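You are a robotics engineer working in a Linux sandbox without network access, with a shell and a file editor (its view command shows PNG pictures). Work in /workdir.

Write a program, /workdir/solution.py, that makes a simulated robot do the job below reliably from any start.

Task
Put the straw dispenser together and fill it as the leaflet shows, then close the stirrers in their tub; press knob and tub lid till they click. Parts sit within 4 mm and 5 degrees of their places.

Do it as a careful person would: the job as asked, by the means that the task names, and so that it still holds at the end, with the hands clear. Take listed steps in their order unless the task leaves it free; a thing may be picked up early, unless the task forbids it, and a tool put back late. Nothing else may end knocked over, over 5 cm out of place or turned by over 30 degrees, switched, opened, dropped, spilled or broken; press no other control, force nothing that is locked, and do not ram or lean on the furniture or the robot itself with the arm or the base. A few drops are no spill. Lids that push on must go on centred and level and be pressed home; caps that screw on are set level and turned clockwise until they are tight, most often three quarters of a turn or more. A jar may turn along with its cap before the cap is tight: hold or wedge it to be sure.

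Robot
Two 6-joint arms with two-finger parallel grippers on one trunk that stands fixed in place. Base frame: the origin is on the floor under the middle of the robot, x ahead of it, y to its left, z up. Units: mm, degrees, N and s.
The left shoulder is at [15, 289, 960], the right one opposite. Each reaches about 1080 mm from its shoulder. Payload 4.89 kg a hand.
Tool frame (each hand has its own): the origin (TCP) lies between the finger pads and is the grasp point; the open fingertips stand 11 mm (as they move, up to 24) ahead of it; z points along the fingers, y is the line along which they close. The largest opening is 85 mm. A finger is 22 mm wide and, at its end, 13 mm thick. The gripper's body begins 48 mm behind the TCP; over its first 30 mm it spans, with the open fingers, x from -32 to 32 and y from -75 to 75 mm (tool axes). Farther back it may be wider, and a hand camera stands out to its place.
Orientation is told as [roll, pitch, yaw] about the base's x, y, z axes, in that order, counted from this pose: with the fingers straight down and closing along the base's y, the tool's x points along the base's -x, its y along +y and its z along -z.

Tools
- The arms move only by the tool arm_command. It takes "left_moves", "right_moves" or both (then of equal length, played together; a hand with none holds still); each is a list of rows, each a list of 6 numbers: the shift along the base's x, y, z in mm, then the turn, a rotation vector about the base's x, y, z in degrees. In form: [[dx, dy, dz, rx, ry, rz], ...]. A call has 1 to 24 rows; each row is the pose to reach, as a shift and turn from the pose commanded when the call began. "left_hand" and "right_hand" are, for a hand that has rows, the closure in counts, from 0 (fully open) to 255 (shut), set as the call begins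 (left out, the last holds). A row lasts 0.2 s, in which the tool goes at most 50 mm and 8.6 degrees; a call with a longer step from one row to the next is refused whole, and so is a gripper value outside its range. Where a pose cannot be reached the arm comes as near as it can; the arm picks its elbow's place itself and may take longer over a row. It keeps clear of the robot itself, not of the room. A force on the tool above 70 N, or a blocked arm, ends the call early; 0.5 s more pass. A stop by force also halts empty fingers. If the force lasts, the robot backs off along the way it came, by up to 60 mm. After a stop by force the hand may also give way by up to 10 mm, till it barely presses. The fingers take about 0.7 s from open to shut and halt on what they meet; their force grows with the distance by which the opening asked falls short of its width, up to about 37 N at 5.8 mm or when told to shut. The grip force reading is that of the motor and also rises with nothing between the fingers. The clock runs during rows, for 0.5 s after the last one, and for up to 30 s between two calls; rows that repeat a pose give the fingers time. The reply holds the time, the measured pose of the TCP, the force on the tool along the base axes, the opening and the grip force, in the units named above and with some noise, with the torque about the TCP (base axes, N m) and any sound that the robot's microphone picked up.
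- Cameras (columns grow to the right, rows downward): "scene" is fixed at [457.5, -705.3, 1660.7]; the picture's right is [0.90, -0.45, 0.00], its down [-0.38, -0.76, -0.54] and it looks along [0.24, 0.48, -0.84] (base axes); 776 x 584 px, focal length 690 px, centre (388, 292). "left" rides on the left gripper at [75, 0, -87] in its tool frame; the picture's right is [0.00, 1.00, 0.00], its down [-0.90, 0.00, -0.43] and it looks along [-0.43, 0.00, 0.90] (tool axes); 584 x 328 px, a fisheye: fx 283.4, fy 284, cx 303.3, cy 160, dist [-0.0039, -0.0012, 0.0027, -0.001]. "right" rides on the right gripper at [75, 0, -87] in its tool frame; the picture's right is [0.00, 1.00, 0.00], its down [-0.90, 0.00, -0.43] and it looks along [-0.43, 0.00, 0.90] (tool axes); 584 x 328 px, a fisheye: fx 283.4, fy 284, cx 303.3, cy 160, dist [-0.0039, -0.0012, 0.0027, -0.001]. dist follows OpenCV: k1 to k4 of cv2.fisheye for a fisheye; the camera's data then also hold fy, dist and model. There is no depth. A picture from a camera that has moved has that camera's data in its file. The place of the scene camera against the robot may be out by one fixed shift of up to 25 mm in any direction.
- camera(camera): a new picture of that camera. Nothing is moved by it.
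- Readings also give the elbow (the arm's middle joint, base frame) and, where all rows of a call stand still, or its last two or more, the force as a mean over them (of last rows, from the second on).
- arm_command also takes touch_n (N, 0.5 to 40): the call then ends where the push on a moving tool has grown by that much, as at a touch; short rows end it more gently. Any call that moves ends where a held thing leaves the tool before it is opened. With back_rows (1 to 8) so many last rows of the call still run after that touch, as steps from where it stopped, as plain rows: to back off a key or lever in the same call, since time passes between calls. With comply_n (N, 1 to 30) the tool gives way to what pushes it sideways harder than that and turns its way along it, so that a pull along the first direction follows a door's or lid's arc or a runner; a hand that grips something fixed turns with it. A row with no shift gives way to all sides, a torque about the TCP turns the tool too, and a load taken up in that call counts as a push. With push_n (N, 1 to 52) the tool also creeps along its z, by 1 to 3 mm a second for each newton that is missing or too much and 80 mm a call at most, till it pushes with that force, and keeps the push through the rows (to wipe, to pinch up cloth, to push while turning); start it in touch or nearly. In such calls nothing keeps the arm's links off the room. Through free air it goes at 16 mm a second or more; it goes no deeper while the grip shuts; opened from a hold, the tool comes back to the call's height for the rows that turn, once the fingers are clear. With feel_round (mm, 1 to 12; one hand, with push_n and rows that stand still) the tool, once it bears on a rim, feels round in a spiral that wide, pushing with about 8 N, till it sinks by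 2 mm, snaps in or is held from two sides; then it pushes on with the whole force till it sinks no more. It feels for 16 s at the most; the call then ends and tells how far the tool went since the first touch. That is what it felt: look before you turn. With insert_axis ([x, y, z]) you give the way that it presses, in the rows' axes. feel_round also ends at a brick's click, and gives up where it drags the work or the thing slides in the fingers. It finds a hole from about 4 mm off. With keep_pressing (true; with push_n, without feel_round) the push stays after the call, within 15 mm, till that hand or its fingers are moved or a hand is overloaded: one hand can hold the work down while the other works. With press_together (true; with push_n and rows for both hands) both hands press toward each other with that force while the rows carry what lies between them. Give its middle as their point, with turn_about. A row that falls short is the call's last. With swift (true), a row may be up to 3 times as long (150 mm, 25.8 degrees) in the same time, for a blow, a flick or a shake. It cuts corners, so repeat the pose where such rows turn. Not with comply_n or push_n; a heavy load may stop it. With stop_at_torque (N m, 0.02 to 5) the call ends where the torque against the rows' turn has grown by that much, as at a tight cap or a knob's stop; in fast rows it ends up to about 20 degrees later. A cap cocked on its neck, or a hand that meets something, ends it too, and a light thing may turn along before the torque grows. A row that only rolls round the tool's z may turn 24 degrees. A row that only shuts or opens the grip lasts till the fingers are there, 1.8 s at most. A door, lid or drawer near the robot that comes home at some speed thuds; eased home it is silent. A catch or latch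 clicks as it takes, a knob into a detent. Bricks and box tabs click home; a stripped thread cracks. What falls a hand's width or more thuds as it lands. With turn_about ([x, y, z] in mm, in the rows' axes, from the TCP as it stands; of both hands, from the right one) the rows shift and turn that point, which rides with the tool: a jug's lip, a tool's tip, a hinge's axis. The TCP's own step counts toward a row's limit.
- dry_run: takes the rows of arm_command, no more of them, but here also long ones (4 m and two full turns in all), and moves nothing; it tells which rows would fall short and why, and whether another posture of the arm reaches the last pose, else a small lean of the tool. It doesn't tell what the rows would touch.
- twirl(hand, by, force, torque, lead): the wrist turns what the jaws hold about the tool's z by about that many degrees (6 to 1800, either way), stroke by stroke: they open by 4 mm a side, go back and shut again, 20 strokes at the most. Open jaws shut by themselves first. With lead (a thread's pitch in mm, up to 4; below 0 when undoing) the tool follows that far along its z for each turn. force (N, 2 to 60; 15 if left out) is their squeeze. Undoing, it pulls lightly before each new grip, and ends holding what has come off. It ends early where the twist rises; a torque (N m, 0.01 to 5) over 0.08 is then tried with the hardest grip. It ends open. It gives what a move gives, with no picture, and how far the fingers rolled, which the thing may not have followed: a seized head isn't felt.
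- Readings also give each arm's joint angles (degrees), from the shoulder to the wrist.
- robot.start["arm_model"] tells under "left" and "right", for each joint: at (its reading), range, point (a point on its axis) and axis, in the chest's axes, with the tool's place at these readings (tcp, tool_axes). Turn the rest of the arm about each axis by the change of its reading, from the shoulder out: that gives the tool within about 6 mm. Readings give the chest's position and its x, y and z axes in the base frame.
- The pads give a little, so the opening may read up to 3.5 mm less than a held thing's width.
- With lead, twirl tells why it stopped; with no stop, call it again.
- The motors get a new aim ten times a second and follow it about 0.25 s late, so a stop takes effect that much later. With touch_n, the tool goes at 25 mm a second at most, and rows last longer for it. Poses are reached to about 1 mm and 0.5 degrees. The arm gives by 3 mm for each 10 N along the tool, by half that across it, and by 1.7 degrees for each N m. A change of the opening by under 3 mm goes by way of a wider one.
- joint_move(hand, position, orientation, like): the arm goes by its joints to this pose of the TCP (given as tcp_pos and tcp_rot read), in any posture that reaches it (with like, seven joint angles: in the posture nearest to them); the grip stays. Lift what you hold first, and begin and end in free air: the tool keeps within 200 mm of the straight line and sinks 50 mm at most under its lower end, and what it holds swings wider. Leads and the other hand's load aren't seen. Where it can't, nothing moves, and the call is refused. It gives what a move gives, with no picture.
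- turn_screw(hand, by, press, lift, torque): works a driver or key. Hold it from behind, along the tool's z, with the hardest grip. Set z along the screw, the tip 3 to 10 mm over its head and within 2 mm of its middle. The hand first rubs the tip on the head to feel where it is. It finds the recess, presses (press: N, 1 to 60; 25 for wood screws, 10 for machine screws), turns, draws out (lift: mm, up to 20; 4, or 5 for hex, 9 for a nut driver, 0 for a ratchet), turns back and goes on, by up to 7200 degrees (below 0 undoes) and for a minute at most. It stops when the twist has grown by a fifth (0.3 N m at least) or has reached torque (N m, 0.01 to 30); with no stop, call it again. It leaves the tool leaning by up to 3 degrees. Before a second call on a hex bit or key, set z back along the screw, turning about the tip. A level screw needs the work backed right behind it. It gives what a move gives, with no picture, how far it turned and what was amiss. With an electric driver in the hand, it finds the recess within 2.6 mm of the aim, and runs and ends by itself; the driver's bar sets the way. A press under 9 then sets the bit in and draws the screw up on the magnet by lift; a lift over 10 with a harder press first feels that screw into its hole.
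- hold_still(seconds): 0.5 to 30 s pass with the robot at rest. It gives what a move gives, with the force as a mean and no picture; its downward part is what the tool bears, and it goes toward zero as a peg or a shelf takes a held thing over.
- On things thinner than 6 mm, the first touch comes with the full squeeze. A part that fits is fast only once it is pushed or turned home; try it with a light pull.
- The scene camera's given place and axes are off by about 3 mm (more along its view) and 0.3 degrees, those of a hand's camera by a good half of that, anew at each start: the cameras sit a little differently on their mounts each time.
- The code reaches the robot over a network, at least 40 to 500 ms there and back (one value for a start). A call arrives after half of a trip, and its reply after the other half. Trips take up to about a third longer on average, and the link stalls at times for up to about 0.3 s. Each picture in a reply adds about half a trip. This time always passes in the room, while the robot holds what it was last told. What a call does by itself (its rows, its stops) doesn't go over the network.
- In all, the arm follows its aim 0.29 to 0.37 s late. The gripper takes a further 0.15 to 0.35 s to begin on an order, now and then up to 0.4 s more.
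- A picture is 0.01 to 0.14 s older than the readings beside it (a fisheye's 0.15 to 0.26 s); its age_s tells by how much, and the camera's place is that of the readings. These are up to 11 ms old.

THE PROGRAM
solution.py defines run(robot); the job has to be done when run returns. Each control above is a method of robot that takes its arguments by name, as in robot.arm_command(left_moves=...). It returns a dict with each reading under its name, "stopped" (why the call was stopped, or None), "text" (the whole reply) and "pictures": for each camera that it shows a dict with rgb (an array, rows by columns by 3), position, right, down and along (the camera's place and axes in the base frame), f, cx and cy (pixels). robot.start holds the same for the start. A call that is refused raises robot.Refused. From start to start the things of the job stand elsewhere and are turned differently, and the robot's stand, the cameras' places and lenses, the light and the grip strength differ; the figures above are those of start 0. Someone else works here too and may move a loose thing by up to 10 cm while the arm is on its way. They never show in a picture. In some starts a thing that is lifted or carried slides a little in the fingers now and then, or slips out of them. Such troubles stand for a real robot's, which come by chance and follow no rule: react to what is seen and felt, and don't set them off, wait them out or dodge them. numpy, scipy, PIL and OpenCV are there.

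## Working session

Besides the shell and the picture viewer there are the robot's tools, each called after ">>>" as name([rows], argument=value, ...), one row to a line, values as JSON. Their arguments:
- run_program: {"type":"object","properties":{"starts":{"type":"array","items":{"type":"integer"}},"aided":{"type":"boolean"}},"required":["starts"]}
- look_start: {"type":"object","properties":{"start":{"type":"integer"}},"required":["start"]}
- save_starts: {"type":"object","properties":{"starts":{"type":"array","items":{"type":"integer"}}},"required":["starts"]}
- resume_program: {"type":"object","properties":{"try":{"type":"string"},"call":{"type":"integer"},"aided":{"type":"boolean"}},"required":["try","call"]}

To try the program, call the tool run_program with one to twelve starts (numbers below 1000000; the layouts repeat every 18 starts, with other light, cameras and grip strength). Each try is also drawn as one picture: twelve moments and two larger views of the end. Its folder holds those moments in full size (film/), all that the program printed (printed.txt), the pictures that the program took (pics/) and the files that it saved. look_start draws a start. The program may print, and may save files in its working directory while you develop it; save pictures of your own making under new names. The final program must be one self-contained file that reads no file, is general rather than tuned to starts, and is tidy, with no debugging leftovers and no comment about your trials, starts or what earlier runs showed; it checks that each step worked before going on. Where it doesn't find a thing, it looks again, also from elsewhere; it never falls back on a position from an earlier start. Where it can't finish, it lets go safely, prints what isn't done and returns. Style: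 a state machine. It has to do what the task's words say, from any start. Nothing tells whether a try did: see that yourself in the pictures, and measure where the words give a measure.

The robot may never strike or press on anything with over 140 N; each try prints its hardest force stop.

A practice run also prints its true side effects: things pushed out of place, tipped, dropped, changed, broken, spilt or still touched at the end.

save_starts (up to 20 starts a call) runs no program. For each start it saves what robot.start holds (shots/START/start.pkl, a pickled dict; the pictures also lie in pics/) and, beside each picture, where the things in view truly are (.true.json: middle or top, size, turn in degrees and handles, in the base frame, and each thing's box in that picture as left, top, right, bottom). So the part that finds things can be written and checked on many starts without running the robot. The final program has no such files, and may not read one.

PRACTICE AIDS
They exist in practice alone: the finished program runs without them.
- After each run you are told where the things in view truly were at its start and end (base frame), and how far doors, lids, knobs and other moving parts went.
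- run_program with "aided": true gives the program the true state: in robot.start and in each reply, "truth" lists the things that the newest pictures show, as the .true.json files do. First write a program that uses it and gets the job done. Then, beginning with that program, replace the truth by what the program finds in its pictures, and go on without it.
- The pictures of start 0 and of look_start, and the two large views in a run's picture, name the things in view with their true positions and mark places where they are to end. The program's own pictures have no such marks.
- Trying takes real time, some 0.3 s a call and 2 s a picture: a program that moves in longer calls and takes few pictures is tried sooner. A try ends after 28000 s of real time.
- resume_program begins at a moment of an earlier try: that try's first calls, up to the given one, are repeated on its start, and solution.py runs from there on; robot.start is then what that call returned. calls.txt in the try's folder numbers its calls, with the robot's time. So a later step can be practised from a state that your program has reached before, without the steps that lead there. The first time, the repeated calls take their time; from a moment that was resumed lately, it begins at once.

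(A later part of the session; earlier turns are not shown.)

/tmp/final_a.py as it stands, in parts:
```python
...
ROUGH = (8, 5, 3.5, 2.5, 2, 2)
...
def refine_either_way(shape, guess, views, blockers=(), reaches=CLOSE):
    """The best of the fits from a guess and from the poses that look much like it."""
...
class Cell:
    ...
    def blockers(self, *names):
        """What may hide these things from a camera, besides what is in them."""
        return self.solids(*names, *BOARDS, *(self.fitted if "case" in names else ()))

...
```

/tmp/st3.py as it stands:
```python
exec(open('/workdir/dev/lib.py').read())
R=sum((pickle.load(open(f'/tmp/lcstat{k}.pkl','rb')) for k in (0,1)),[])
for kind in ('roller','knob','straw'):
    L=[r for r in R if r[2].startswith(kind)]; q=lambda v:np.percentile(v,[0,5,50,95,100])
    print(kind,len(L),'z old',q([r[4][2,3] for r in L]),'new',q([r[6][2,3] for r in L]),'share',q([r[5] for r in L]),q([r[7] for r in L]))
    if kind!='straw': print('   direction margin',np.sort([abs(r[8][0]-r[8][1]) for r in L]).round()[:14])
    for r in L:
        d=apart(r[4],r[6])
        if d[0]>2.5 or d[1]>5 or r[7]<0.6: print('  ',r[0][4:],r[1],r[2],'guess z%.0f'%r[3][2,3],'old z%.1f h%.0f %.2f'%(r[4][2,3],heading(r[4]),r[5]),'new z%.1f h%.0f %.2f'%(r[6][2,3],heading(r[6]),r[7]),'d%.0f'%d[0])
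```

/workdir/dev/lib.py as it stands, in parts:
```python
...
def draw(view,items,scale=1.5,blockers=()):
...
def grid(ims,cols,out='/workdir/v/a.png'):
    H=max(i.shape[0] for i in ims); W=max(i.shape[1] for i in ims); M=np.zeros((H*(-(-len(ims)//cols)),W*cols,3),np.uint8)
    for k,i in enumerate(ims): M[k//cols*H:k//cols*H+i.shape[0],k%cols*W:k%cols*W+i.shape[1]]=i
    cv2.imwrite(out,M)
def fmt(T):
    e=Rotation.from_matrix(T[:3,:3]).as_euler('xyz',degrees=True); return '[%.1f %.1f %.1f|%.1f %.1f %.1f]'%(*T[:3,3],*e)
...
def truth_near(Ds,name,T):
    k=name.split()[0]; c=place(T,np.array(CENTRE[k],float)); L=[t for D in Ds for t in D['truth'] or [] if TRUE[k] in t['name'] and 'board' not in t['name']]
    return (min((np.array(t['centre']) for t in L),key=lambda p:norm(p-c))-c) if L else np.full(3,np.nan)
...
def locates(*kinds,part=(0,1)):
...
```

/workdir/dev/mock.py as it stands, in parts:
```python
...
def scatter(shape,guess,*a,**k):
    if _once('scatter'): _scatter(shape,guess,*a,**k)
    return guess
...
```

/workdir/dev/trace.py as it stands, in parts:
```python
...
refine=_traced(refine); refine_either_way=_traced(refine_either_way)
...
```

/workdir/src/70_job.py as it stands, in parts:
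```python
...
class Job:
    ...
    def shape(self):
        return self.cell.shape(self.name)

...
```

```bash
cd /workdir; cat src/70_job.py
```

```text
# ---------------------------------------------------------------- the job, as a state machine

LOOKOUTS = {"right": [(520, -130, 0), (720, -130, 0), (800, -380, 20), (740, -380, 0), (520, -380, 0)],
            "left": [(520, 30, 0), (720, 30, 0), (800, 280, 20), (740, 280, 0), (520, 280, 0)]}
BENCH = (430, 1020, -680, 560)
KITS = [[STRAWS, ["roller"], ["knob"], ["trough"]], [["cover"], ["tub"], ["bundle"], ["lid"], ["window"]]]
CASE_PLAY = (1, 1, 0, 0, 0, 0.3)
CAMERA_PLAY = (1, 1, 1, 0.1, 0.1, 0.1)
CASE_WEIGHT = 13.0
GIVE = 0.35                 # of the arm, in mm for each N
LID_TOP, LID_PRESS = 12 * Z, 35
NUDGES = [(0, 0), (1, 0), (0, 1), (0, -1), (-1, 0)]
PATIENCE = 16               # troubles with one part before giving up
SURVEYS = 6                 # and looks over the whole table for it


def around(T, reach, further=0):
    return T[0, 3] - reach, T[0, 3] + reach + further, T[1, 3] - reach, T[1, 3] + reach


class Astray(Trouble):
    """A thing is not where it was thought to be."""


class Caught(Trouble):
    """A part did not go home; the next attempt aims a little differently."""


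class Misheld(Trouble):
    """A part cannot be set in as it now sits in the fingers."""


FAULTS = (Trouble, ArithmeticError, LookupError, TypeError, ValueError, cv2.error)      # a fit can break down, too


class Job:
    """Each state does one step, checks it and returns the next state. Trouble leads to recover."""

    def __init__(self, robot):
        self.cell = Cell(robot)
        self.todo = list(ORDER)
        self.arm = self.cell.arms["right"]
        self.plan = Plan(np.inf)
        self.homes = {}             # where things stood at the first look
        self.station = None         # where the case is being moved to
        self.views = []             # close pictures of the part in turn
        self.watched = False        # whether the other hand stands by with its camera
        self.way_out = []           # poses that lead the hand back into free air
        self.surveyed = False       # whether the table is believed to be as last seen
        self.retake = False         # whether the load is to be set down and taken anew
        self.calibrated = set()
        self.troubles = collections.Counter()
        self.catches = collections.Counter()
        self.surveys = collections.Counter()
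        self.away = 1               # along the case, away from the end of a long part that caught last

    def run(self):
        state = self.survey
        while state:
            try:
                state = state()
            except FAULTS as trouble:
                print(f"{self.name}, {state.__name__}: {trouble}")
                self.surveyed &= not isinstance(trouble, Astray)
                self.troubles[self.name] += 1
                self.catches[self.name] += isinstance(trouble, Caught)
                self.retake = isinstance(trouble, Misheld) or self.troubles[self.name] % 5 == 0
                state = self.recover if self.troubles[self.name] < PATIENCE else self.give_up

    @property
    def name(self):
        return self.todo[0] if self.todo else "end"

    @property
    def part(self):
        return RESCUES[self.name] if self.plan.then else part_of(self.name)

    @property
    def shape(self):
        return self.cell.shape(self.name)

    @property
    def base(self):
        """The frame in which the seat of the part in turn is given."""
        return self.station if self.name == "case" else self.cell.poses["case"]

    @property
    def latched(self):
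        return bool(self.todo) and self.part.clicks and self.cell.clicked

    def aim(self, back=0.0, offset=np.eye(4)):
        """The tool pose that has the held part at its seat (back=0) or at its entry (back=1), or offset from there."""
        a, b = self.part.nudge * np.array(NUDGES[self.catches[self.name] % len(NUDGES)])
        nudge = shift(0, b, a) if self.part.entry[0] else shift(self.away * a, min(b, 1), 0)
        return self.base @ shift(*back * self.part.entry) @ nudge @ self.part.seat @ offset @ self.arm.grasp

    def holding(self):
        return self.part.fills(self.arm.opening)

    # ------------------------------------------------------------ finding

    def note(self, names, views, region, before, yaws=None):
        """Find things that look alike: in their region, or else anywhere on the bench and perhaps toppled.
        What is not in turn and shows nowhere clearly is taken to be where it was a moment ago."""
        cell, names, best = self.cell, [name for name in names if name not in self.cell.fitted], []
        hints = [before[name] for name in names if name in before]
        for where in (region, BENCH) if names else ():
            shape, count = cell.shape(names[0]), len(names)
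            fits = find(shape, views, where, cell.blockers(*names), count + 3, yaws, hints, where is BENCH)[:count]
            if len(fits) == count and (not best or fits[-1].share > best[-1].share + 0.05):
                best = fits
            if best and best[-1].share > (0.7 if shape.radius < 150 else 0.45):
                break
        can_wait = len(hints) == len(names) and self.name not in names
        if best and best[-1].share > (0.55 if can_wait else 0.4):
            cell.poses.update(zip(names, sorted((fit.pose for fit in best), key=lambda T: T[0, 3])))
        elif not can_wait:
            raise Astray(f"the {names[0].split()[0]} is not to be seen")

    def survey(self):
        """Look over the whole table, from other places each time, and closer where a part was last seen."""
        cell, views, aside = self.cell, [], 35 * self.surveys[self.name] % 90
        self.surveys[self.name] += 1
        if self.surveys[self.name] > SURVEYS:
            return self.give_up
        for side, lookouts in LOOKOUTS.items():
            arm = cell.arms[side]
            cell.park(cell.other(arm))
            for x, y, tilt in lookouts:
                cell.travel(arm, shift(x - aside, y + aside, 1080) @ turn(y=-tilt) @ DOWN, 85)
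                views.append(arm.look())
        if self.name in cell.poses:
            x, y = cell.poses[self.name][:2, 3]
            for spot in ((x - 50, y - 40, TABLE), (x + 50, y, TABLE), (x - 30, y + 60, TABLE)):
                views.append(cell.view(self.arm, np.array(spot), 0, 240))
        before, cell.poses = cell.poses, {}
        try:
            self.note(BOARDS, views, BENCH, before)
            for name, T in zip(BOARDS, sorted((cell.poses[name] for name in BOARDS), key=lambda T: T[1, 3])):
                cell.poses[name] = T if T[0, 0] > 0 else T @ turn(z=180)
            middle = (cell.poses[BOARDS[0]] + cell.poses[BOARDS[1]]) / 2
            self.note(["case"], views, around(middle, 230), before)
            self.note(["leaflet"], views, around(shift(x=290) @ middle, 170), before, range(-10, 11))
            for board, kit in zip(BOARDS, KITS):
                for names in kit:
                    self.note(names, views, around(cell.poses[board], 230, 60), before)
        finally:
            cell.poses = before | cell.poses
        self.homes, self.surveyed = self.homes or dict(cell.poses), True
        return self.arrange

    def confirm(self, name, views, fit, hiders=()):
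        """Take over a fit at a thing's known place, unless it is poor or a place near by suits the views better."""
        cell, shape = self.cell, self.cell.shape(name)
        for other in find(shape, views, around(fit.pose, 125), cell.blockers(name) + list(hiders), 2)[:1]:
            if other.share > max(fit.share + 0.1, 0.5) and gap_between(other.pose, fit.pose, shape) > 6:
                cell.poses[name] = other.pose
                raise Astray(f"the {name} has moved")
        if fit.share < 0.4:
            raise Astray(f"the {name} is not where it was")
        cell.poses[name] = fit.pose

    def gauge(self, arm):
        """Measure the case from close by, and with it how this hand's camera sits on its mount."""
        cell, shape, case = self.cell, self.cell.shape("case"), self.cell.poses["case"]
        views = [cell.view(arm, place(case, np.array([x, 0, 70.0])), heading(case) + yaw, 130)
                 for x, yaw in ((-90, 90), (40, 90), (-30, 0))]
        self.confirm("case", views, refine(shape, case, views, shape.play, cell.blockers("case"), ROUGH))
        cell.poses["case"] = refine(shape, cell.poses["case"], views, shape.play, cell.blockers("case"), PATIENT,
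                                    calibrate=arm.side not in self.calibrated).pose
        self.calibrated.add(arm.side)

    def case_views(self, view, hiders=()):
        """Measure the case in the hand's own view and in the other hand's, and make both agree about it."""
        cell, shape = self.cell, self.cell.shape("case")
        views = [view] + ([cell.other(self.arm).look()] if self.watched else [])
        blockers = cell.blockers("case") + list(hiders)
        self.confirm("case", views, refine(shape, cell.poses["case"], views, CASE_PLAY, blockers, ROUGH), hiders)
        case = cell.poses["case"]
        fits = [refine(shape, case, [view], CAMERA_PLAY, blockers, pivot=inv(case) @ view.frame) for view in views]
        return [view.displaced(case @ inv(fit.pose)) for view, fit in zip(views, fits)]

    # ------------------------------------------------------------ one part after the other

    def arrange(self):
        """Move the case first if a hand could not get at every seat."""
        self.todo = [name for name in self.todo if name != "case"]
        upright = [name for name in self.todo if not shape_of(name).toppled(self.cell.poses[name])]
        self.station = best_station(self.cell, upright) if "cover" in self.todo else None
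        if self.station is not None:
            self.todo.insert(0, "case")
        return self.choose

    def choose(self):
        if not self.todo:
            return self.finish
        self.plan = plan(self.cell, self.name, self.base, self.cell.fitted if self.name == "case" else ())
        if self.plan.side is None and self.name in RESCUES:
            self.plan = plan_handover(self.cell, self.name)
        if self.plan.side is None and self.name != "case":
            self.plan = plan_home(self.cell, self.name, self.homes[self.name])
        if self.plan.side is None:
            raise Astray("no hand can take it to its seat")
        self.arm = self.cell.arms[self.plan.side]
        for arm in (self.cell.other(self.arm), self.arm):
            if arm.side not in self.calibrated:
                self.gauge(arm)
                return self.choose
        return self.locate

    def locate(self):
        cell, T = self.cell, self.cell.poses[self.name]
        top = place(T, self.shape.middle * (1 if self.shape.toppled(T) else np.array([1, 1, 1.7])))
        self.views = [cell.view(self.arm, top, heading(T) + 90, 110, aside) for aside in (-30, 30)]
        fit = refine_either_way(self.shape, T, self.views, cell.blockers(self.name), ROUGH)
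        self.confirm(self.name, self.views, fit)
        side = self.arm.side
        self.choose()
        return self.pick if self.arm.side == side else self.locate

    def pick(self):
        cell, arm, part, T, hold = self.cell, self.arm, self.part, self.plan.pose, self.plan.hold
        cell.travel(arm, T @ hold @ APPROACH, self.plan.opening)
        view, blockers, play = arm.look(), cell.blockers(self.name), self.shape.play_at(T)
        if refine(self.shape, T, [view], play / 4, blockers, ROUGH).share < 0.35:
            raise Astray("it is not where it was")
        T = refine(self.shape, T, self.views + [view], play, blockers).pose
        arm.settle(T @ hold @ APPROACH)
        self.way_out = [arm.aim]
        if (self.sidle(T) if part is RESCUES["window"] else arm.feel(T @ hold, 6)) > 2:
            cell.snags.append(T @ hold)
            raise Astray("the fingers met something on the way down")
        arm.grip(part.width - part.squeeze)
        if not self.holding():
            raise Astray(f"the fingers closed to {arm.opening:.1f} mm")
        off = (inv(T @ hold) @ arm.tool)[:3, 3]
        arm.load, arm.grasp = self.name, hold @ shift(off[0], 0, off[2])
        del cell.poses[self.name]
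        self.way_out = []
        arm.follow([raised(arm.aim, 18 if self.name == "case" else 35)], 8, rest=2)
        if self.name == "case" and arm.force[2] > -CASE_WEIGHT / 2:
            raise Misheld("it has not come off the table")
        return self.hand_over if self.plan.then else self.carry if self.plan.home is None else self.put_back

    def sidle(self, T):
        """A lying window all but fills the open fingers: one goes down beside its bar and nudges it, and only then
        the other swings down past its far edge. Returns by how much the first one was held up."""
        arm, start, down = self.arm, T @ SIDLE @ self.plan.hold, T[:3, 1]
        arm.follow([shift(*-20 * down) @ start], 10)
        short = arm.feel(shift(*8 * down) @ start, 3, 2) - 10
        arm.feel(shift(*-7 * unit(T[:3, 2] * [1, 1, 0])) @ arm.aim, 5, 2)
        tip = arm.aim @ inv(self.plan.hold) @ shift(0, -3, 84)
        arm.send(paced([arm.aim, tip @ turn(x=12) @ inv(tip) @ arm.aim], 2, 1.5), touch_n=3)
        arm.feel(shift(*5 * down) @ arm.aim, 3, 1)
        return short

    def hand_over(self):
        """Hold the part out, and take it the usual way with the other hand."""
        cell, giver, taker, then = self.cell, self.arm, self.cell.other(self.arm), self.plan.then
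        part, first = part_of(self.name), self.plan
        cell.park(taker)
        cell.travel(giver, then.pose @ giver.grasp)
        cell.travel(taker, then.pose @ then.hold @ RETREAT, then.opening)
        taker.feel(then.pose @ then.hold, 4)
        taker.grip(part.width - part.squeeze)
        if not part.fills(taker.opening):
            taker.grip(then.opening)
            taker.follow([taker.aim @ RETREAT], 10)
            raise Misheld("the other hand has missed it")
        giver.load, taker.load, taker.grasp = None, self.name, inv(then.pose) @ taker.aim
        self.arm, self.plan, self.watched = taker, then._replace(pose=first.pose), False
        giver.grip(first.opening)
        giver.follow([giver.aim @ RETREAT], 10)
        return self.carry

    def carry(self):
        if apart(self.arm.aim, self.aim(back=1))[0] > 10:
            self.cell.park(self.cell.other(self.arm))
            self.watched = False
            self.cell.travel(self.arm, self.aim(back=1))
        if not self.holding():
            raise Astray("it has left the fingers")
        return self.insert if self.name == "case" else self.align

    def align(self):
        """Measure the case, and how the part sits in the fingers."""
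        cell, arm = self.cell, self.arm
        view = arm.look()
        self.watched = self.watched or cell.stand_by(arm, view, [self.aim(back=0.5), self.aim()])
        views = self.case_views(view, moved(arm.held, self.shape.solids))
        fits = []
        for swing in (0, -14, 14, -27, 27, -40, 40):
            grasp = arm.grasp @ turn(y=swing)
            fits.append(track(self.shape, arm.tool @ inv(grasp), views, GRIP_PLAY, GRIP_LEEWAY, cell.blockers(), grasp))
            if fits[0].share > 0.5:
                break
        fit = max(fits, key=lambda fit: fit.share + 0.1 * (fit is fits[0]))
        if fit.share < 0.3:
            raise Trouble("it is not to be seen in the fingers")
        pitch = step_between(arm.held, fit.pose)[3:] @ self.base[:3, 1]
        self.away = np.sign(pitch) if abs(pitch) > 1.5 else self.away
        arm.grasp = inv(fit.pose) @ arm.tool
        if max(apart(arm.grasp, self.plan.hold)) > 5:
            cost, drop = seating(self.part, arm.side, arm.grasp, self.base, cell.solids() + ROOM)
            if cost == np.inf:
                raise Misheld("it has slid too far in the fingers")
            self.plan = self.plan._replace(drop=drop)
        arm.settle(self.aim(back=1))
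        return self.thread if self.part.dip else self.centre if self.part.room else self.insert

    def thread(self):
        """Dip one end of a long part in and feel for the side there; only then bring the other end in."""
        arm, dip = self.arm, self.part.dip
        self.way_out = [self.aim(back=1)]
        start, end = (self.aim(offset=shift(x, 0, dip.height) @ turn(y=dip.pitch)) for x in (-dip.reach, dip.reach + 1))
        arm.follow([raised(start, 14), start], 4)
        arm.feel(end, 2.5, 0.5)
        touched_at = np.clip((inv(self.base) @ arm.held)[0, 3], 0.5 - dip.reach, dip.reach)
        arm.grasp = shift(touched_at - dip.play) @ arm.grasp
        arm.follow([self.aim(offset=shift(z=dip.height) @ turn(y=dip.pitch))], 2)
        if arm.feel(self.aim(offset=shift(z=dip.height - 14)), dip.force, 1.5) > 3:
            raise Caught("it caught on the way in")
        return self.insert

    def centre(self):
        """Where the seat leaves room at both ends: just over it, feel for the side away from the hand, and go back."""
        arm, room, hover = self.arm, self.part.room, shift(z=3)
        self.way_out = [self.aim(back=1)]
        if arm.feel(self.aim(offset=hover), self.part.push) > 3:
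            raise Caught("it caught on the way in")
        self.way_out.insert(0, arm.aim)
        side = 1 if (arm.grasp @ APPROACH)[0, 3] < 0 else -1
        off = room - arm.feel(self.aim(offset=hover @ shift(2 * side * room)), 2.5, 0.5)
        if abs(off) > room - 2:
            raise Caught("the side of the case is not where it should be")
        arm.grasp = shift(side * off) @ arm.grasp
        arm.follow([self.aim(offset=hover)], 2)
        return self.insert

    def insert(self):
        arm, part = self.arm, self.part
        self.way_out = [self.aim(back=1)]
        beyond = 0 if self.plan.drop or self.name in STRAWS else 2 + GIVE * part.push
        goal = raised(self.aim(back=-beyond / norm(part.entry)), self.plan.drop)
        short = arm.feel(goal, part.push) - beyond
        if self.latched:
            return self.release
        if not self.holding():
            raise Astray("it has left the fingers")
        if short > 3 and self.name != "case":
            raise Caught(f"it caught {short:.1f} mm short of its seat")
        if self.name == "knob":
            raise Caught("it did not click")
        return self.release

    def release(self):
        arm = self.arm
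        self.let_go(self.part.width + self.part.loosen)
        if self.name == "trough":
            front = -self.base[:3, 1]
            way = 11 + (self.base @ self.part.seat @ arm.grasp - arm.tool)[:3, 3] @ front
            arm.feel(shift(*way * front) @ arm.aim, 2.5, 1)
            arm.follow([shift(*-4 * front) @ arm.aim], 5)
        self.withdraw()
        return self.tick_off if self.latched else self.press if self.name == "lid" else self.check

    def press(self):
        """Push the lid home with the shut fingertips."""
        arm, top = self.arm, place(self.base @ self.part.seat, LID_TOP)
        above = shift(*(top - arm.aim[:3, 3]) * [1, 1, 0]) @ arm.aim
        arm.follow([above], 10, width=0, rest=4)
        self.way_out = [above]
        arm.feel(raised(above, top[2] + fingertip(0) - 2 - GIVE * LID_PRESS - above[2, 3]), LID_PRESS)
        arm.follow([above], 8)
        self.way_out = []
        arm.grip(self.part.opening)
        if not self.latched:
            raise Caught("it did not click")
        return self.tick_off

    def let_go(self, opening):
        arm = self.arm
        if arm.force[2] > 4:
            arm.follow([arm.tool @ shift(z=-0.5)], 5)
        arm.grip(opening)
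        self.cell.poses[arm.load], arm.load, self.way_out = arm.held, None, [arm.aim @ APPROACH]

    def withdraw(self):
        self.arm.follow([self.arm.aim @ APPROACH], 10, rest=2)
        self.way_out = []

    def check(self):
        """See that the part lies at its place; if it is seen elsewhere, it is taken up again. Deep in the case, out of
        the fingers' reach, so little of it shows that a free fit wanders: there its outline at the seat decides."""
        cell, arm, name, part = self.cell, self.arm, self.name, self.part
        if name == "case":
            cell.poses[name] = shift(*cell.poses[name][:2, 3], TABLE) @ turn(z=heading(cell.poses[name]))
            self.todo.pop(0)
            self.gauge(arm)
            return self.choose
        views = self.case_views(arm.look())
        rest, blockers = self.base @ part.rest, cell.blockers(name, *STRAWS)
        leeway, middle = part.slack * (self.shape.play > 0), shift(*self.shape.middle)
        for yaw in (None, 90, 0):
            if yaw is not None:
                views.append(cell.view(arm, place(rest, self.shape.middle * [1, 1, 2]), heading(rest) + yaw, 150))
            fit = track(self.shape, rest, views, 0.3 * leeway, leeway, blockers)
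            seated = np.all(np.abs(step_between(np.eye(4), inv(rest @ middle) @ fit.pose @ middle)) < part.slack)
            if seated and fit.share > part.shows:
                return self.tick_off
        cell.poses[name] = fit.pose
        out_of_reach = plan(cell, name, self.base).side is None
        if out_of_reach and refine(self.shape, rest, views, 0.1 * leeway, blockers).share > part.shows:
            return self.tick_off
        if fit.share > 0.45:
            raise Trouble("it does not lie at its place")
        raise Astray("it is not to be seen at its place")

    def tick_off(self):
        del self.cell.poses[self.name]
        self.cell.fitted[self.name], self.cell.clicked = self.part.rest, False
        self.todo.pop(0)
        return self.choose

    # ------------------------------------------------------------ trouble and the end

    def back_out(self):
        """Bring the hand back into free air, open unless it holds the part."""
        arm = self.arm
        if arm.load and not self.holding():
            self.cell.poses[arm.load], arm.load, self.surveyed = self.plan.pose, None, False
        if self.way_out:
            if not arm.load:
                arm.grip(max(self.plan.opening, arm.opening))
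            way, self.way_out = self.way_out, []
            arm.follow(way, 8, rest=2)

    def over_seat(self):
        """Whether the load would fall on to its seat if it left the fingers."""
        if self.arm.load in (None, "case", "knob") or self.plan.then:
            return False
        return norm((self.arm.aim - self.aim())[:2, 3]) < 25

    def recover(self):
        cell, arm = self.cell, self.arm
        over_seat = self.over_seat()
        self.back_out()
        if self.latched:
            return self.insert if arm.load else self.tick_off
        if over_seat and not arm.load:
            cell.poses[self.name], self.surveyed = self.base @ self.part.rest, True
            return self.choose if self.part.clicks else self.check
        if not arm.load:
            return self.choose if self.surveyed or not self.todo else self.survey
        if self.retake or self.plan.then or self.plan.home is not None:
            return self.put_back
        if not self.surveyed and arm.load != "case":
            self.watched = False
            self.gauge(cell.other(arm))
            cell.park(cell.other(arm))
            self.surveyed = True
        return self.carry

    def put_back(self):
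        """Set the load down where it was taken up or where it belongs, to take it anew."""
        cell, arm = self.cell, self.arm
        spot = self.plan.pose if self.plan.home is None else self.plan.home
        T = spot @ arm.grasp
        cell.park(cell.other(arm))
        self.watched = False
        cell.travel(arm, raised(T, 18 if arm.load == "case" else 35))
        self.way_out = [arm.aim]
        arm.feel(raised(T, -4), 4)
        self.let_go(self.plan.opening)
        self.withdraw()
        cell.poses[self.name] = spot
        return self.choose if self.surveyed else self.survey

    def put_down(self):
        """Lower the load on to whatever is under it."""
        self.arm.feel(raised(self.arm.aim, TABLE - self.arm.aim[2, 3]), 4)
        self.let_go(self.part.opening)
        self.withdraw()

    def clear_table(self):
        for arm in (self.cell.other(self.arm), self.arm):
            self.cell.park(arm)

    def finish(self):
        self.clear_table()
        print("The dispenser is put together and filled, and the stirrer tub is closed.")

    def give_up(self):
        for step in (self.back_out, self.put_back, self.put_down, self.clear_table):
            try:
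                if self.arm.load or step in (self.back_out, self.clear_table):
                    step()
            except FAULTS as trouble:
                print(f"{step.__name__}: {trouble}")
        print("Not done:", ", ".join(self.todo) or "parking the arms")


def run(robot):
    Job(robot).run()
```

```bash
cd /workdir; cat src/20_shapes.py
```

```text
# ---------------------------------------------------------------- what the things look like
# An outline is a table with a row for each edge point: its place, the edge's direction,
# a point on the inner side, and the colour step expected inwards (zero: any step will do).

ANY = (0.0, 0.0, 0.0)
DARK = (-0.15, -0.65, -0.2)
LIGHT = (0.4, 0.3, 0.3)
RED = (1.0, -0.5, -0.5)
YELLOW = (0.0, 1.0, -1.0)
TEAL = (-1.0, 0.3, 0.3)


def edge_rows(points, directions, inside, colour):
    rows = np.empty((len(points), 12))
    rows[:, :3], rows[:, 3:6], rows[:, 6:9], rows[:, 9:] = points, directions, inside, colour
    return rows


def line(a, b, colour=ANY, inwards=(0, 0, 0), pitch=5.0):
    a, b = np.array(a, float), np.array(b, float)
    count = max(2, int(norm(b - a) / pitch))
    points = a + (b - a) * ((np.arange(count) + 1) / (count + 1))[:, None]
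    return edge_rows(points, unit(b - a), points + inwards, colour)


def circle(centre, radius, axis=Z, colour=ANY, pitch=3.0):
    u = unit(np.cross(axis, Y))
    v = np.cross(axis, u)
    angle = np.linspace(0, 2 * np.pi, max(12, int(2 * np.pi * radius / pitch)), endpoint=False)[:, None]
    points = centre + radius * (np.cos(angle) * u + np.sin(angle) * v)
    return edge_rows(points, np.cos(angle) * v - np.sin(angle) * u, centre, colour)


def barrel(a, b, radius, eye, colour=ANY, radius_b=None, pitch=4.0, ends=(True, True)):
    """Silhouette of a cylinder or cone from a to b."""
    a, b = np.array(a, float), np.array(b, float)
    radius_b = radius_b or radius
    axis = unit(b - a)
    slope = (radius_b - radius) / norm(b - a)
    along = (eye - a) @ axis
    across = eye - a - along * axis
    edges = [np.empty((0, 12))]
    cos = (radius + slope * along) / (norm(across) + 1e-6)
    if abs(cos) < 1:
        for side in (1, -1):
            out = cos * unit(across) + side * np.sqrt(1 - cos * cos) * np.cross(axis, unit(across))
            edges.append(line(a + radius * out, b + radius_b * out, colour, -out, pitch))
    for centre, r, sign, wanted in ((a, radius, -1, ends[0]), (b, radius_b, 1, ends[1])):
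        if wanted:
            rim = circle(centre, r, axis, colour, min(pitch, 3.0))
            wall_seen = np.sum((unit(rim[:, :3] - centre) - slope * axis) * (eye - rim[:, :3]), 1) > 0
            rim[:, 6:9] = (a + b) / 2
            edges.append(rim[wall_seen != (sign * (eye - centre) @ axis > 0)])
    return np.vstack(edges)


def block(low, high, eye, colour=ANY, pitch=5.0, corner=0.0):
    """Silhouette of a box."""
    bounds = np.array([low, high], float)
    seen = np.array([eye < bounds[0], eye > bounds[1]])
    edges = [np.empty((0, 12))]
    for k, m, n in itertools.product(range(3), range(2), range(2)):
        i, j = (k + 1) % 3, (k + 2) % 3
        if seen[m, i] != seen[n, j] and bounds[1, k] - bounds[0, k] > 2 * corner + 2:
            ends, inwards = np.empty((2, 3)), np.zeros(3)
            ends[:, k], ends[:, i], ends[:, j] = bounds[:, k] + [corner, -corner], bounds[m, i], bounds[n, j]
            inwards[i], inwards[j] = 1 - 2 * m, 1 - 2 * n
            edges.append(line(*ends, colour, inwards, pitch))
    return np.vstack(edges)


def case_outline(eye):
    """Origin: on the table under the middle of the roller; x to the knob, y to the back."""
    edges = [line([-208, y, 6], [121, y, 6], pitch=7) for y in (-63.3, 61.9)]
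    edges += [line([x, -63, 6], [x, 62, 6]) for x in (-208.8, 121.3)]
    edges += [line([-112, y, 124.5], [112, y, 124.5], pitch=7) for y in (52.7, 54.9)]
    edges += [circle([-173, 13, 37], r, pitch=5) for r in (24.1, 26.1)]
    edges.append(line([-112, 52.7, 77.8], [112, 52.7, 77.8], DARK, -Y - Z))
    if eye[1] > 16 - 0.55 * (eye[2] - 57):
        edges.append(line([-112, 16, 57], [112, 16, 57], DARK, Y))
    for side in (1, -1):
        mirror = np.array([side, 1, 1])
        pieces = [([112, 16, 57], [112, 52.7, 77.8], DARK, -side * X), ([118, 54.9, 6], [118, 54.9, 124.5])]
        for x in (112, 118):
            pieces += [([x, 8.5, 124.5], [x, 53, 124.5]), ([x, -26, 124.5], [x, -8.5, 124.5]),
                       ([x, -27.8, 6], [x, -27.8, 123]), ([x, -4.45, 41], [x, -4.45, 117]),
                       ([x, 4.45, 41], [x, 4.45, 117])]
        pieces += [([112, y, 124.5], [118, y, 124.5], ANY, (0, 0, 0), 1.5) for y in (-8.5, 8.5)]
        for y, out in ((-23.4, -1), (-11.8, 1)):
            x = 112 if (eye[1] - y) * out > 0 else 108
            pieces.append(([x, y, 38], [x, y, 117], DARK, -out * Y))
        edges += [line(mirror * a, mirror * b, *rest) for a, b, *rest in pieces]
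    return np.vstack(edges)


def case_solids():
    solids = [((-208.8, -63.3, 0), (121.3, 61.9, 8)), ((-118, 52.7, 0), (118, 54.9, 124.5))]
    for x, channel in ((-118, -112), (112, 108)):
        solids += [((x, -27.8, 0), (x + 6, -4.5, 124)), ((x, 4.5, 0), (x + 6, 54.9, 124.5)),
                   ((x, -5, 0), (x + 6, 5, 40.4)), ((channel, -23.4, 36), (channel + 4, -11.8, 118))]
    ramp = shift(0, 16, 57) @ turn(x=29.5)
    return solids + [((-112, 0, -6), (112, 42, 0), ramp), ((-191, -5, 0), (-155, 31, 37))]


def trough_outline(eye):
    """From above, its inner walls show better than its foot, which blends with its shadow."""
    edges = [block((-103.1, -28.4, 0.5), (103.1, 28.4, 16.7), eye, DARK, pitch=3, corner=7.5)]
    if norm(eye) < 190:
        edges += [line([-96, 26.5 * side, 16.7], [96, 26.5 * side, 16.7], DARK, -side * Y, 3)
                  for side in (1, -1) if eye[1] * side < 10]
    elif eye[2] > norm(eye[:2]):
        edges = [edges[0][edges[0][:, 2] > 16]]
        for out, half, run, pitch in ((X, 101.3, 19 * Y, 2), (Y, 25.7, 94 * X, 3)):
            edges += [line(half * way + 2 * Z - run, half * way + 2 * Z + run, DARK, Z + way, pitch)
                      for way in (out, -out) if (half - eye @ way) / eye[2] > norm(eye) / 1000]
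    return np.vstack(edges)


def roller_outline(eye):
    return np.vstack([barrel(-107.3 * X, 107.3 * X, 14.6, eye, DARK, pitch=5),
                      barrel(113 * X, 121 * X, 3.9, eye, ANY, pitch=3, ends=(False, False)),
                      barrel(-121 * X, -113 * X, 3.9, eye, ANY, pitch=3, ends=(False, False))])


def long_axle_outline(eye):
    """Only a view from abeam tells it from the edge of the board."""
    rows = barrel(120 * X, 131 * X, 3.9, eye, LIGHT, pitch=1, ends=(False, False))
    return rows if abs(eye[0]) < 140 else rows[:0]


def knob_outline(eye):
    """The bore opens towards -x."""
    edges = [barrel(-6.6 * X, 7.4 * X, 15, eye, RED, pitch=2)]
    for x in (-6.6, 7.4):
        rim = circle(x * X, 15, X, RED, 2)
        rim[:, 6:9] = rim[:, :3] * [0, 1, 1]
        faces = np.sum(rim[:, 6:9] * (eye - rim[:, :3]), 1) > 0
        edges = [edges[0][np.abs(edges[0][:, 0] - x) > 0.01]] + edges[1:] + [rim[faces]]
    if unit(eye + 11.6 * X)[0] < -0.3:
        edges.append(circle(-11.6 * X, 4.6, X, DARK, 1.5))
    dark = barrel(-11.6 * X, 11 * X, 15, eye, DARK, pitch=2.5)
    return np.vstack(edges + [dark[np.abs(dark[:, 0] - 0.4) > 8]])


def window_outline(eye):
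    """Only the dark bar at its top shows well; its short ends get as much say as they need.
    From close above, the bar may be lighter than the inside of the case."""
    coarse, fine = (block((-99.7, -2.9, 72), (99.7, 2.9, 83), eye, DARK, pitch) for pitch in (3, 1))
    rows = np.vstack([coarse[coarse[:, 3] > 0.5], fine[fine[:, 3] < 0.5]])
    if 2.5 * abs(eye[1]) < eye[2] - 83 < 400:
        rows[rows[:, 2] > 82.9, 9:] = ANY
    return rows


def pane_outline(eye):
    """The window lying down, when its clear pane shows faintly."""
    corners = [(-111, 0, 72), (-111, 0, 0), (111, 0, 0), (111, 0, 72)]
    return np.vstack([window_outline(eye)] + [line(a, b, pitch=4) for a, b in zip(corners, corners[1:])])


def straw_outline(eye):
    return barrel(-98.5 * X, 98.5 * X, 5, eye, YELLOW)


def cover_outline(eye):
    edges = [barrel(35 * Z, 46 * Z, 11.8, eye, DARK, pitch=1.5)]
    across = np.linspace(-1, 1, 21)
    arch = np.c_[0 * across, 45.5 * across, 25 - 11.5 * across ** 2]
    slope = unit(np.gradient(arch, axis=0))
    seen = arch[np.cross(slope, eye - arch)[:, 0] > 0]
    edges += [line(point - 121 * X, point + 121 * X) for point in (*seen[:1], *seen[-1:])]
    for side in (1, -1):
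        edges.append(edge_rows(arch[1:-1] + 121.5 * side * X, slope[1:-1], 0, ANY))
        if eye[1] * side > 54:
            edges.append(line([-121, 45.5 * side, 0], [121, 45.5 * side, 0]))
        if eye[0] * side > 122:
            edges.append(line([121.5 * side, -45.5, 0], [121.5 * side, 45.5, 0]))
    return np.vstack(edges)


def hollow_outline(eye):
    """The cover overturned."""
    edges = [barrel(35 * Z, 46 * Z, 11.8, eye, DARK, pitch=1.5)] if abs(eye[1]) > -1.3 * eye[2] else []
    for side in (1, -1):
        edges += [line([-121, 46 * side, z], [121, 46 * side, z]) for z in ((0, 13) if abs(eye[1]) > 70 else (0,))]
        edges.append(line([121.5 * side, -46, 0], [121.5 * side, 46, 0], pitch=2))
    return np.vstack(edges)


def tub_outline(eye):
    return np.vstack([barrel(0 * Z, 114 * Z, 20.7, eye, radius_b=25.2, ends=(False, False)),
                      circle(118 * Z, 25.8, pitch=2), circle(0.5 * Z, 20.7, pitch=4)])


def bundle_outline(eye):
    abeam = abs(unit(eye - 57 * Z)[2]) < 0.45
    rows = barrel((0 if abeam else 18) * Z, 114 * Z, 11.8, eye, RED, pitch=2.5, ends=(abeam, True))
    return rows[(rows[:, 2] < 40) | (rows[:, 2] > 74)]


def lid_outline(eye):
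    return circle(12 * Z, 29.2, Z, LIGHT)


def board_outline(eye):
    return block((-159.5, -134.5, 0.5), (159.5, 134.5, 7.5), eye, TEAL, pitch=8, corner=6)


def leaflet_outline(eye):
    """Origin: the middle of its foot; x away from the robot."""
    top = np.array([138.0, 0, 263])
    edges = [line(-210 * Y + Z, 210 * Y + Z), line(top - 210 * Y, top + 210 * Y)]
    return np.vstack(edges + [line(y * Y, top + y * Y) for y in (-210, 210)])


def box(low, high, frame=np.eye(4)):
    """A solid: the pose of its middle and its half sizes."""
    low, high = np.array(low, float), np.array(high, float)
    return frame @ shift(*(low + high) / 2), (high - low) / 2


def round_solids(radius, low, high, frame=np.eye(4)):
    half = 0.92 * radius, 0.39 * radius
    return [((-half[0], -half[1], low), (half[0], half[1], high), frame @ turn(z=angle)) for angle in (0, 45, 90, 135)]


def tube_solids(radius, low, high):
    stave = (radius - 3, -0.4 * radius, low), (radius, 0.4 * radius, high)
    return [(*stave, turn(z=angle)) for angle in range(0, 360, 45)]


def wire(solids, pitch):
    """Points along the edges of solids."""
    points = []
    for frame, half in solids:
        for k, a, b in itertools.product(range(3), (-1, 1), (-1, 1)):
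            run = np.linspace(-1, 1, int(2 * half[k] / pitch) + 2)
            points.append(place(frame, np.roll(np.c_[run, a + 0 * run, b + 0 * run], k, 1) * half))
    return np.unique(np.vstack(points).round(1), axis=0)


def moved(T, solids):
    return [(T @ frame, half) for frame, half in solids]


def gap(these, those, enough=30.0):
    """A lower bound on the distance between two sets of solids, by separating axes."""
    (A, a), (B, b) = ([np.array(column) for column in zip(*solids)] for solids in (these, those))
    offset = B[None, :, :3, 3] - A[:, None, :3, 3]
    A, B = A[:, :3, :3].transpose(0, 2, 1), B[:, :3, :3].transpose(0, 2, 1)
    extent = (np.abs(A) * a[..., None]).sum(1)[:, None] + (np.abs(B) * b[..., None]).sum(1)
    i, j = np.nonzero((np.abs(offset) - extent).max(-1) < enough)
    axes = np.concatenate([A[i], B[j], unit(np.cross(A[i, :, None], B[j, None]).reshape(-1, 9, 3))], 1)
    spans = np.concatenate([A[i] * a[i, :, None], B[j] * b[j, :, None]], 1)
    distance = np.abs(axes @ offset[i, j, :, None])[..., 0] - np.abs(axes @ spans.transpose(0, 2, 1)).sum(-1)
    return distance.max(1).min(initial=enough)


# How a thing may lie once it has toppled: pairs of attitude and level, its play then, its outline if that differs,
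# and the turns that then leave it as good as it was.
Fallen = collections.namedtuple("Fallen", "postures play outline turns", defaults=[None, [np.eye(4)]])


class Shape:
    """levels: heights at which its origin may rest. play: how far a first sighting may be off in each freedom.
    period: the turn about z after which it is the same (0: round). two_ended: it looks much the same turned about.
    telltale: a piece of its outline that only one of its ends has. slim: it looks much the same shifted along itself.
    sole: half sizes of a flat underside, whose height and slant follow from the planks that it lies on.
    rolls: for what is round about x, the angles about it at which it may as well be taken to lie."""

    def __init__(self, outline, solids, levels, play, period=360, two_ended=False, telltale=None, slim=False,
                 hides_itself=False, fallen=None, sole=None, rolls=()):
        self.outline, self.solids = outline, [box(*solid) for solid in solids]
        self.levels, self.play, self.fallen = levels, np.array(play, float), fallen
        self.period, self.two_ended, self.telltale, self.slim = period, two_ended, telltale, slim
        self.lookalikes = [turn(z=180)] * two_ended + [shift(x) for x in (-15, -7, 0, 7, 15)] * slim
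        self.sole, self.planks, self.rolls = sole, [], rolls
        self.hiders = self.solids if hides_itself else []
        self.corners = wire(self.solids, 500)
        self.middle = (self.corners.min(0) + self.corners.max(0)) / 2
        self.radius = norm(self.corners[:, :2]).max()

    def toppled(self, T):
        return self.fallen is not None and lean(T) > 45

    def play_at(self, T):
        return np.array(self.fallen.play, float) if self.toppled(T) else self.play

    def outline_at(self, T):
        return self.toppled(T) and self.fallen.outline or self.outline

    def laid(self, T):
        """The pose in which it comes to lie at this spot."""
        if self.sole is None:
            return T
        flat = shift(*T[:2, 3]) @ turn(z=heading(T))
        grid = np.mgrid[-1:1:81j, -1:1:21j, 1:2].reshape(3, -1).T * [*self.sole, 1]
        ground = np.full(len(grid), TABLE)
        for frame, half in self.planks:
            ground[np.all(np.abs(place(inv(frame) @ flat, grid)[:, :2]) < half[:2] - 1, 1)] = BOARD
        along, across, height = optimize.linprog(Z, -grid, -ground, bounds=(None, None)).x
        return flat @ shift(z=height) @ turn(np.degrees(across), -np.degrees(along))

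    def twins(self, T):
        """The poses in which it takes up the same room and serves as well."""
        turns = self.fallen.turns if self.toppled(T) else [turn(x=angle) for angle in (0, *self.rolls)]
        return [T @ U @ turn(z=angle) for U in turns for angle in range(0, 360, self.period or 30)]


def gap_between(A, B, shape):
    """How far apart two poses of a shape are at its rim, leaving out turns that do not show."""
    period = 180 if shape.two_ended else shape.period or 1e-6
    turned = abs((heading(A) - heading(B) + period / 2) % period - period / 2)
    return norm((A - B)[:2, 3]) + np.radians(turned) * shape.radius


LYING = turn(y=90)
FLAT = (4, 4, 0, 0, 0, 2)
PLANK = (-160, -135, 0), (160, 135, 8)
SHAPES = {
    "case": Shape(case_outline, case_solids(), [TABLE], FLAT, hides_itself=True),
    "trough": Shape(trough_outline, [((-104, -29, 0), (104, 29, 2)), ((-104, -29, 0), (104, -26, 17)),
                                     ((-104, 26, 0), (104, 29, 17)), ((-104, -29, 0), (-101, 29, 17)),
                                     ((101, -29, 0), (104, 29, 17))], [TABLE + 5], (4, 4, 0.4, 0.2, 0.2, 3), 180,
                    slim=True, sole=(101, 26.5)),
    "roller": Shape(roller_outline, round_solids(15, -108, 108, LYING) + [((-122, -3, -3), (134, 3, 3))],
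                    [BOARD + 19, BOARD + 11], (4, 4, 2, 0, 1, 3), two_ended=True, telltale=long_axle_outline),
    "knob": Shape(knob_outline, round_solids(15, -12, 12, LYING), [BOARD + 16.5, TABLE + 15], (4, 4, 1, 0, 1, 10),
                  two_ended=True, rolls=(-12, 12, -22, 22),
                  fallen=Fallen([(turn(y=-90), TABLE + 16)], (3, 4, 4, 0, 1, 1),
                                turns=[turn(x=angle) for angle in range(0, 360, 30)])),
    "window": Shape(window_outline, [((-111, -1.5, 0), (111, 1.5, 83)), ((-100, -3, 72), (100, 3, 83))],
                    [BOARD + 1], (4, 4, 1.5, 0.3, 0.3, 3), 180, slim=True,
                    fallen=Fallen([(turn(x=90), BOARD), (turn(x=103), BOARD + 21), (turn(x=75), BOARD + 1)],
                                  (4, 4, 4, 4, 3, 2), pane_outline)),
    "straw": Shape(straw_outline, round_solids(5, -98.5, 98.5, LYING), [BOARD + 19, BOARD + 1], (4, 4, 3, 0, 1, 3), 180,
                   slim=True),
    "cover": Shape(cover_outline, [((-121.5, -46, 0), (121.5, 46, 13)), ((-121.5, -36, 0), (121.5, 36, 19)),
                                   ((-121.5, -22, 0), (121.5, 22, 24.5))] + round_solids(12, 35, 46),
                   [TABLE + 6], (4, 4, 3, 4, 4, 4), 180,
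                   fallen=Fallen([(turn(x=137), TABLE + 45), (turn(x=180), TABLE + 50)], (4, 4, 4, 5, 3, 3),
                                 hollow_outline)),
    "tub": Shape(tub_outline, round_solids(23, 0, 60) + tube_solids(25, 60, 118), [BOARD], (4, 4, 2, 0.5, 0.5, 0), 0,
                 fallen=Fallen([(turn(y=87.5), TABLE + 25)], (3, 4, 4, 4, 2, 0))),
    "bundle": Shape(bundle_outline, round_solids(12, 0, 114), [BOARD + 1], (4, 4, 1.5, 0.5, 0.5, 0), 0,
                    fallen=Fallen([(LYING, TABLE + 16)], (3, 4, 4, 4, 2, 0), turns=[np.eye(4), shift(z=114) @ DOWN])),
    "lid": Shape(lid_outline, round_solids(29.5, 0, 12), [TABLE + 6], (4, 4, 3, 8, 8, 0), 0),
    "board 1": Shape(board_outline, [PLANK] + [((-98, y, 0), (76, y + 17, 28)) for y in (-80, 63)], [TABLE], FLAT, 180),
    "board 2": Shape(board_outline, [PLANK] + [((6, y, 0), (24, y + 18, 32)) for y in (-87, 69)]
                     + round_solids(20, 0, 32, shift(-95)), [TABLE], FLAT, 180),
    "leaflet": Shape(leaflet_outline, [((0, -212, 0), (60, 212, 299), turn(y=27.7))], [TABLE], FLAT),
}


def fingertip(opening):
    """How far the fingertips stand ahead of the TCP."""
    return np.sqrt(57.2 ** 2 - (opening / 2 - 5.5) ** 2) - 32.7


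@functools.lru_cache(None)
def hand_solids(opening):
    """The gripper in its tool frame."""
    pad, tip = opening / 2, fingertip(opening)
    link = np.degrees(np.arcsin((pad - 5.5) / 57.2))
    finger = [((-11, pad, tip - 38), (11, pad + 6.5, tip)), ((-11, pad + 6, tip - 40), (11, pad + 13, tip - 6)),
              ((-13, pad + 2, tip - 57), (13, pad + 31, tip - 41)), ((-13, 59, -93), (13, 76, -35)),
              ((-19, -7, -6), (19, 7, 58), shift(0, 13, -81) @ turn(x=-link))]
    solids = [box(*b) for b in finger]
    body = [((-16, -22, -100), (16, 22, -49)), ((-20, -60, -100), (20, 60, -75)), ((-55, -18, -122), (-30, 18, -83)),
            ((-14, -17, -27), (14, 17, -1), shift(75, 0, -87) @ turn(y=-25.5))]
    return solids + moved(turn(z=180), solids) + [box(*b) for b in body + round_solids(38, -145, -99)]
```

```bash
cd /workdir; export OMP_NUM_THREADS=1; ls /tmp/lc | wc -l; ls /tmp/lc | tail -5; cat dev/loc.py; python /tmp/st3.py
```

```text
51
040_start178.pkl
040_start179.pkl
042_start1001.pkl
042_start1006.pkl
042_start1011.pkl
exec(open('/workdir/dev/lib.py').read())
os.makedirs('/tmp/lc',exist_ok=True)
for run in RUNS(*sys.argv[1:]):
    S=shots(run); ns=[n for n,d in S.items() if d['state']=='locate']; out=[]
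    for a,b in zip(ns[::2],ns[1::2]):
        if S[a]['name']==S[b]['name'] and b-a<=4: out.append(dict(run=run,n=a,name=S[a]['name'],poses=S[a]['poses'],fitted=S[a]['fitted'],shots=[S[a],S[b]]))
    pickle.dump(out,open(f'/tmp/lc/{run}.pkl','wb')); _S.clear()
roller 57 z old [759.61 761.96 766.84 768.14 781.82] new [757.23 761.94 766.86 767.36 781.82] share [0.07 0.52 0.91 0.92 0.93] [0.21 0.53 0.91 0.93 0.93]
   direction margin [ 12.  17.  22.  75. 131. 221. 370. 419. 422. 435. 441. 467. 476. 482.]
   start108 82 roller guess z766 old z763.9 h-88 0.54 new z763.9 h-88 0.53 d0
   start144 83 roller guess z762 old z761.7 h93 0.44 new z760.7 h94 0.52 d3
   start148 66 roller guess z763 old z764.2 h-91 0.76 new z767.4 h-91 0.90 d3
   start155 88 roller guess z764 old z759.6 h-88 0.62 new z766.6 h-88 0.91 d7
   start1001 61 roller guess z761 old z762.9 h-88 0.61 new z766.7 h-88 0.91 d4
   start121 67 roller guess z762 old z764.3 h-90 0.82 new z766.7 h-90 0.91 d3
   start147 164 roller guess z782 old z781.8 h100 0.22 new z781.8 h100 0.22 d0
   start147 196 roller guess z771 old z771.4 h-90 0.07 new z757.2 h90 0.21 d16
   start177 63 roller guess z762 old z762.0 h-90 0.57 new z761.7 h-90 0.59 d2
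knob 62 z old [755.   763.12 764.42 765.35 766.06] new [755.01 763.13 764.63 765.21 766.06] share [0.69 0.9  0.93 0.95 0.98] [0.69 0.9  0.93 0.96 0.98]
   direction margin [ 0.  4.  4.  5.  7.  8. 10. 11. 12. 12. 12. 13. 13. 13.]
straw 200 z old [765.13 765.42 765.96 766.49 766.82] new [765.13 765.43 765.95 766.49 766.82] share [0.96 0.98 0.99 0.99 0.99] [0.96 0.98 0.99 0.99 0.99]
```

```bash
cd /workdir; export OMP_NUM_THREADS=1; cat > /tmp/r1.py <<'E'
exec(open('/workdir/dev/lib.py').read())
ims=[]; keep=[]
for a,cell,V in locates('roller'):
    if not any(a['run'].endswith(s) for s in ('start108','start177','start1011','start144')): continue
    sh=cell.shape('roller'); T=cell.poses['roller']; bl=cell.blockers('roller')
    f=refine_either_way(sh,T,V,bl,ROUGH)
    print(a['run'],a['n'],'guess',fmt(T),'fit',fmt(f.pose),f.share,'truth-fit',truth_near(a['shots'],'roller',f.pose))
    for z in (0,):
        g=refine(sh,scatter(sh,T,V,sh.play,bl),V,sh.play,bl); print('   scatter',fmt(g.pose),g.share)
    if f.share<0.7: ims+=[draw(v,[(sh,f.pose)],1.3,bl) for v in V]
grid(ims,2)
E
python /tmp/r1.py
```

```text
037_start108 82 guess [812.7 -476.0 765.8|0.0 -0.5 92.6] fit [814.8 -474.2 763.9|-0.0 0.7 -87.8] 0.5351617653580835 truth-fit [nan nan nan]
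   scatter [817.3 -475.3 766.4|-0.0 -0.1 94.2] 0.8475902377187353
037_start108 114 guess [817.5 -475.9 765.9|0.0 0.1 -85.7] fit [817.2 -475.1 766.7|0.0 0.1 -85.8] 0.8734661384303489 truth-fit [nan nan nan]
   scatter [817.2 -475.2 766.7|0.0 0.1 -85.8] 0.8369457120767766
039_start144 83 guess [814.3 -475.3 762.0|-0.0 -1.1 93.4] fit [814.3 -472.5 761.7|-0.0 1.4 92.6] 0.43691122340333294 truth-fit [nan nan nan]
   scatter [817.2 -474.4 766.0|-0.0 -0.3 94.3] 0.8214735799078204
039_start144 115 guess [817.4 -475.0 765.9|0.0 -0.0 -85.7] fit [817.2 -474.6 766.8|0.0 0.0 -85.7] 0.8634510930367657 truth-fit [nan nan nan]
   scatter [817.2 -474.6 766.8|0.0 0.0 -85.7] 0.832744244836139
040_start177 63 guess [677.4 -390.2 762.4|0.0 -0.0 -90.0] fit [675.8 -391.4 762.0|-0.0 0.5 -90.5] 0.5665865314345047 truth-fit [nan nan nan]
   scatter [675.1 -388.6 762.9|-0.0 1.5 -90.1] 0.5713690115455988
042_start1011 83 guess [825.6 -390.6 761.7|-0.0 0.0 -89.9] fit [824.9 -390.8 761.8|0.0 -0.2 89.8] 0.6240507663616675 truth-fit [  1.12 -10.23   4.18]
   scatter [824.6 -389.0 760.7|-0.0 0.1 -90.3] 0.5650427063742304
042_start1011 104 guess [824.9 -390.8 761.8|0.0 -0.2 89.8] fit [826.2 -391.7 767.3|-0.0 0.3 -90.0] 0.8736323697836079 truth-fit [ 0.76  0.72 -1.31]
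   scatter [827.8 -389.5 759.4|-0.0 1.8 91.1] 0.49327393123541563
```

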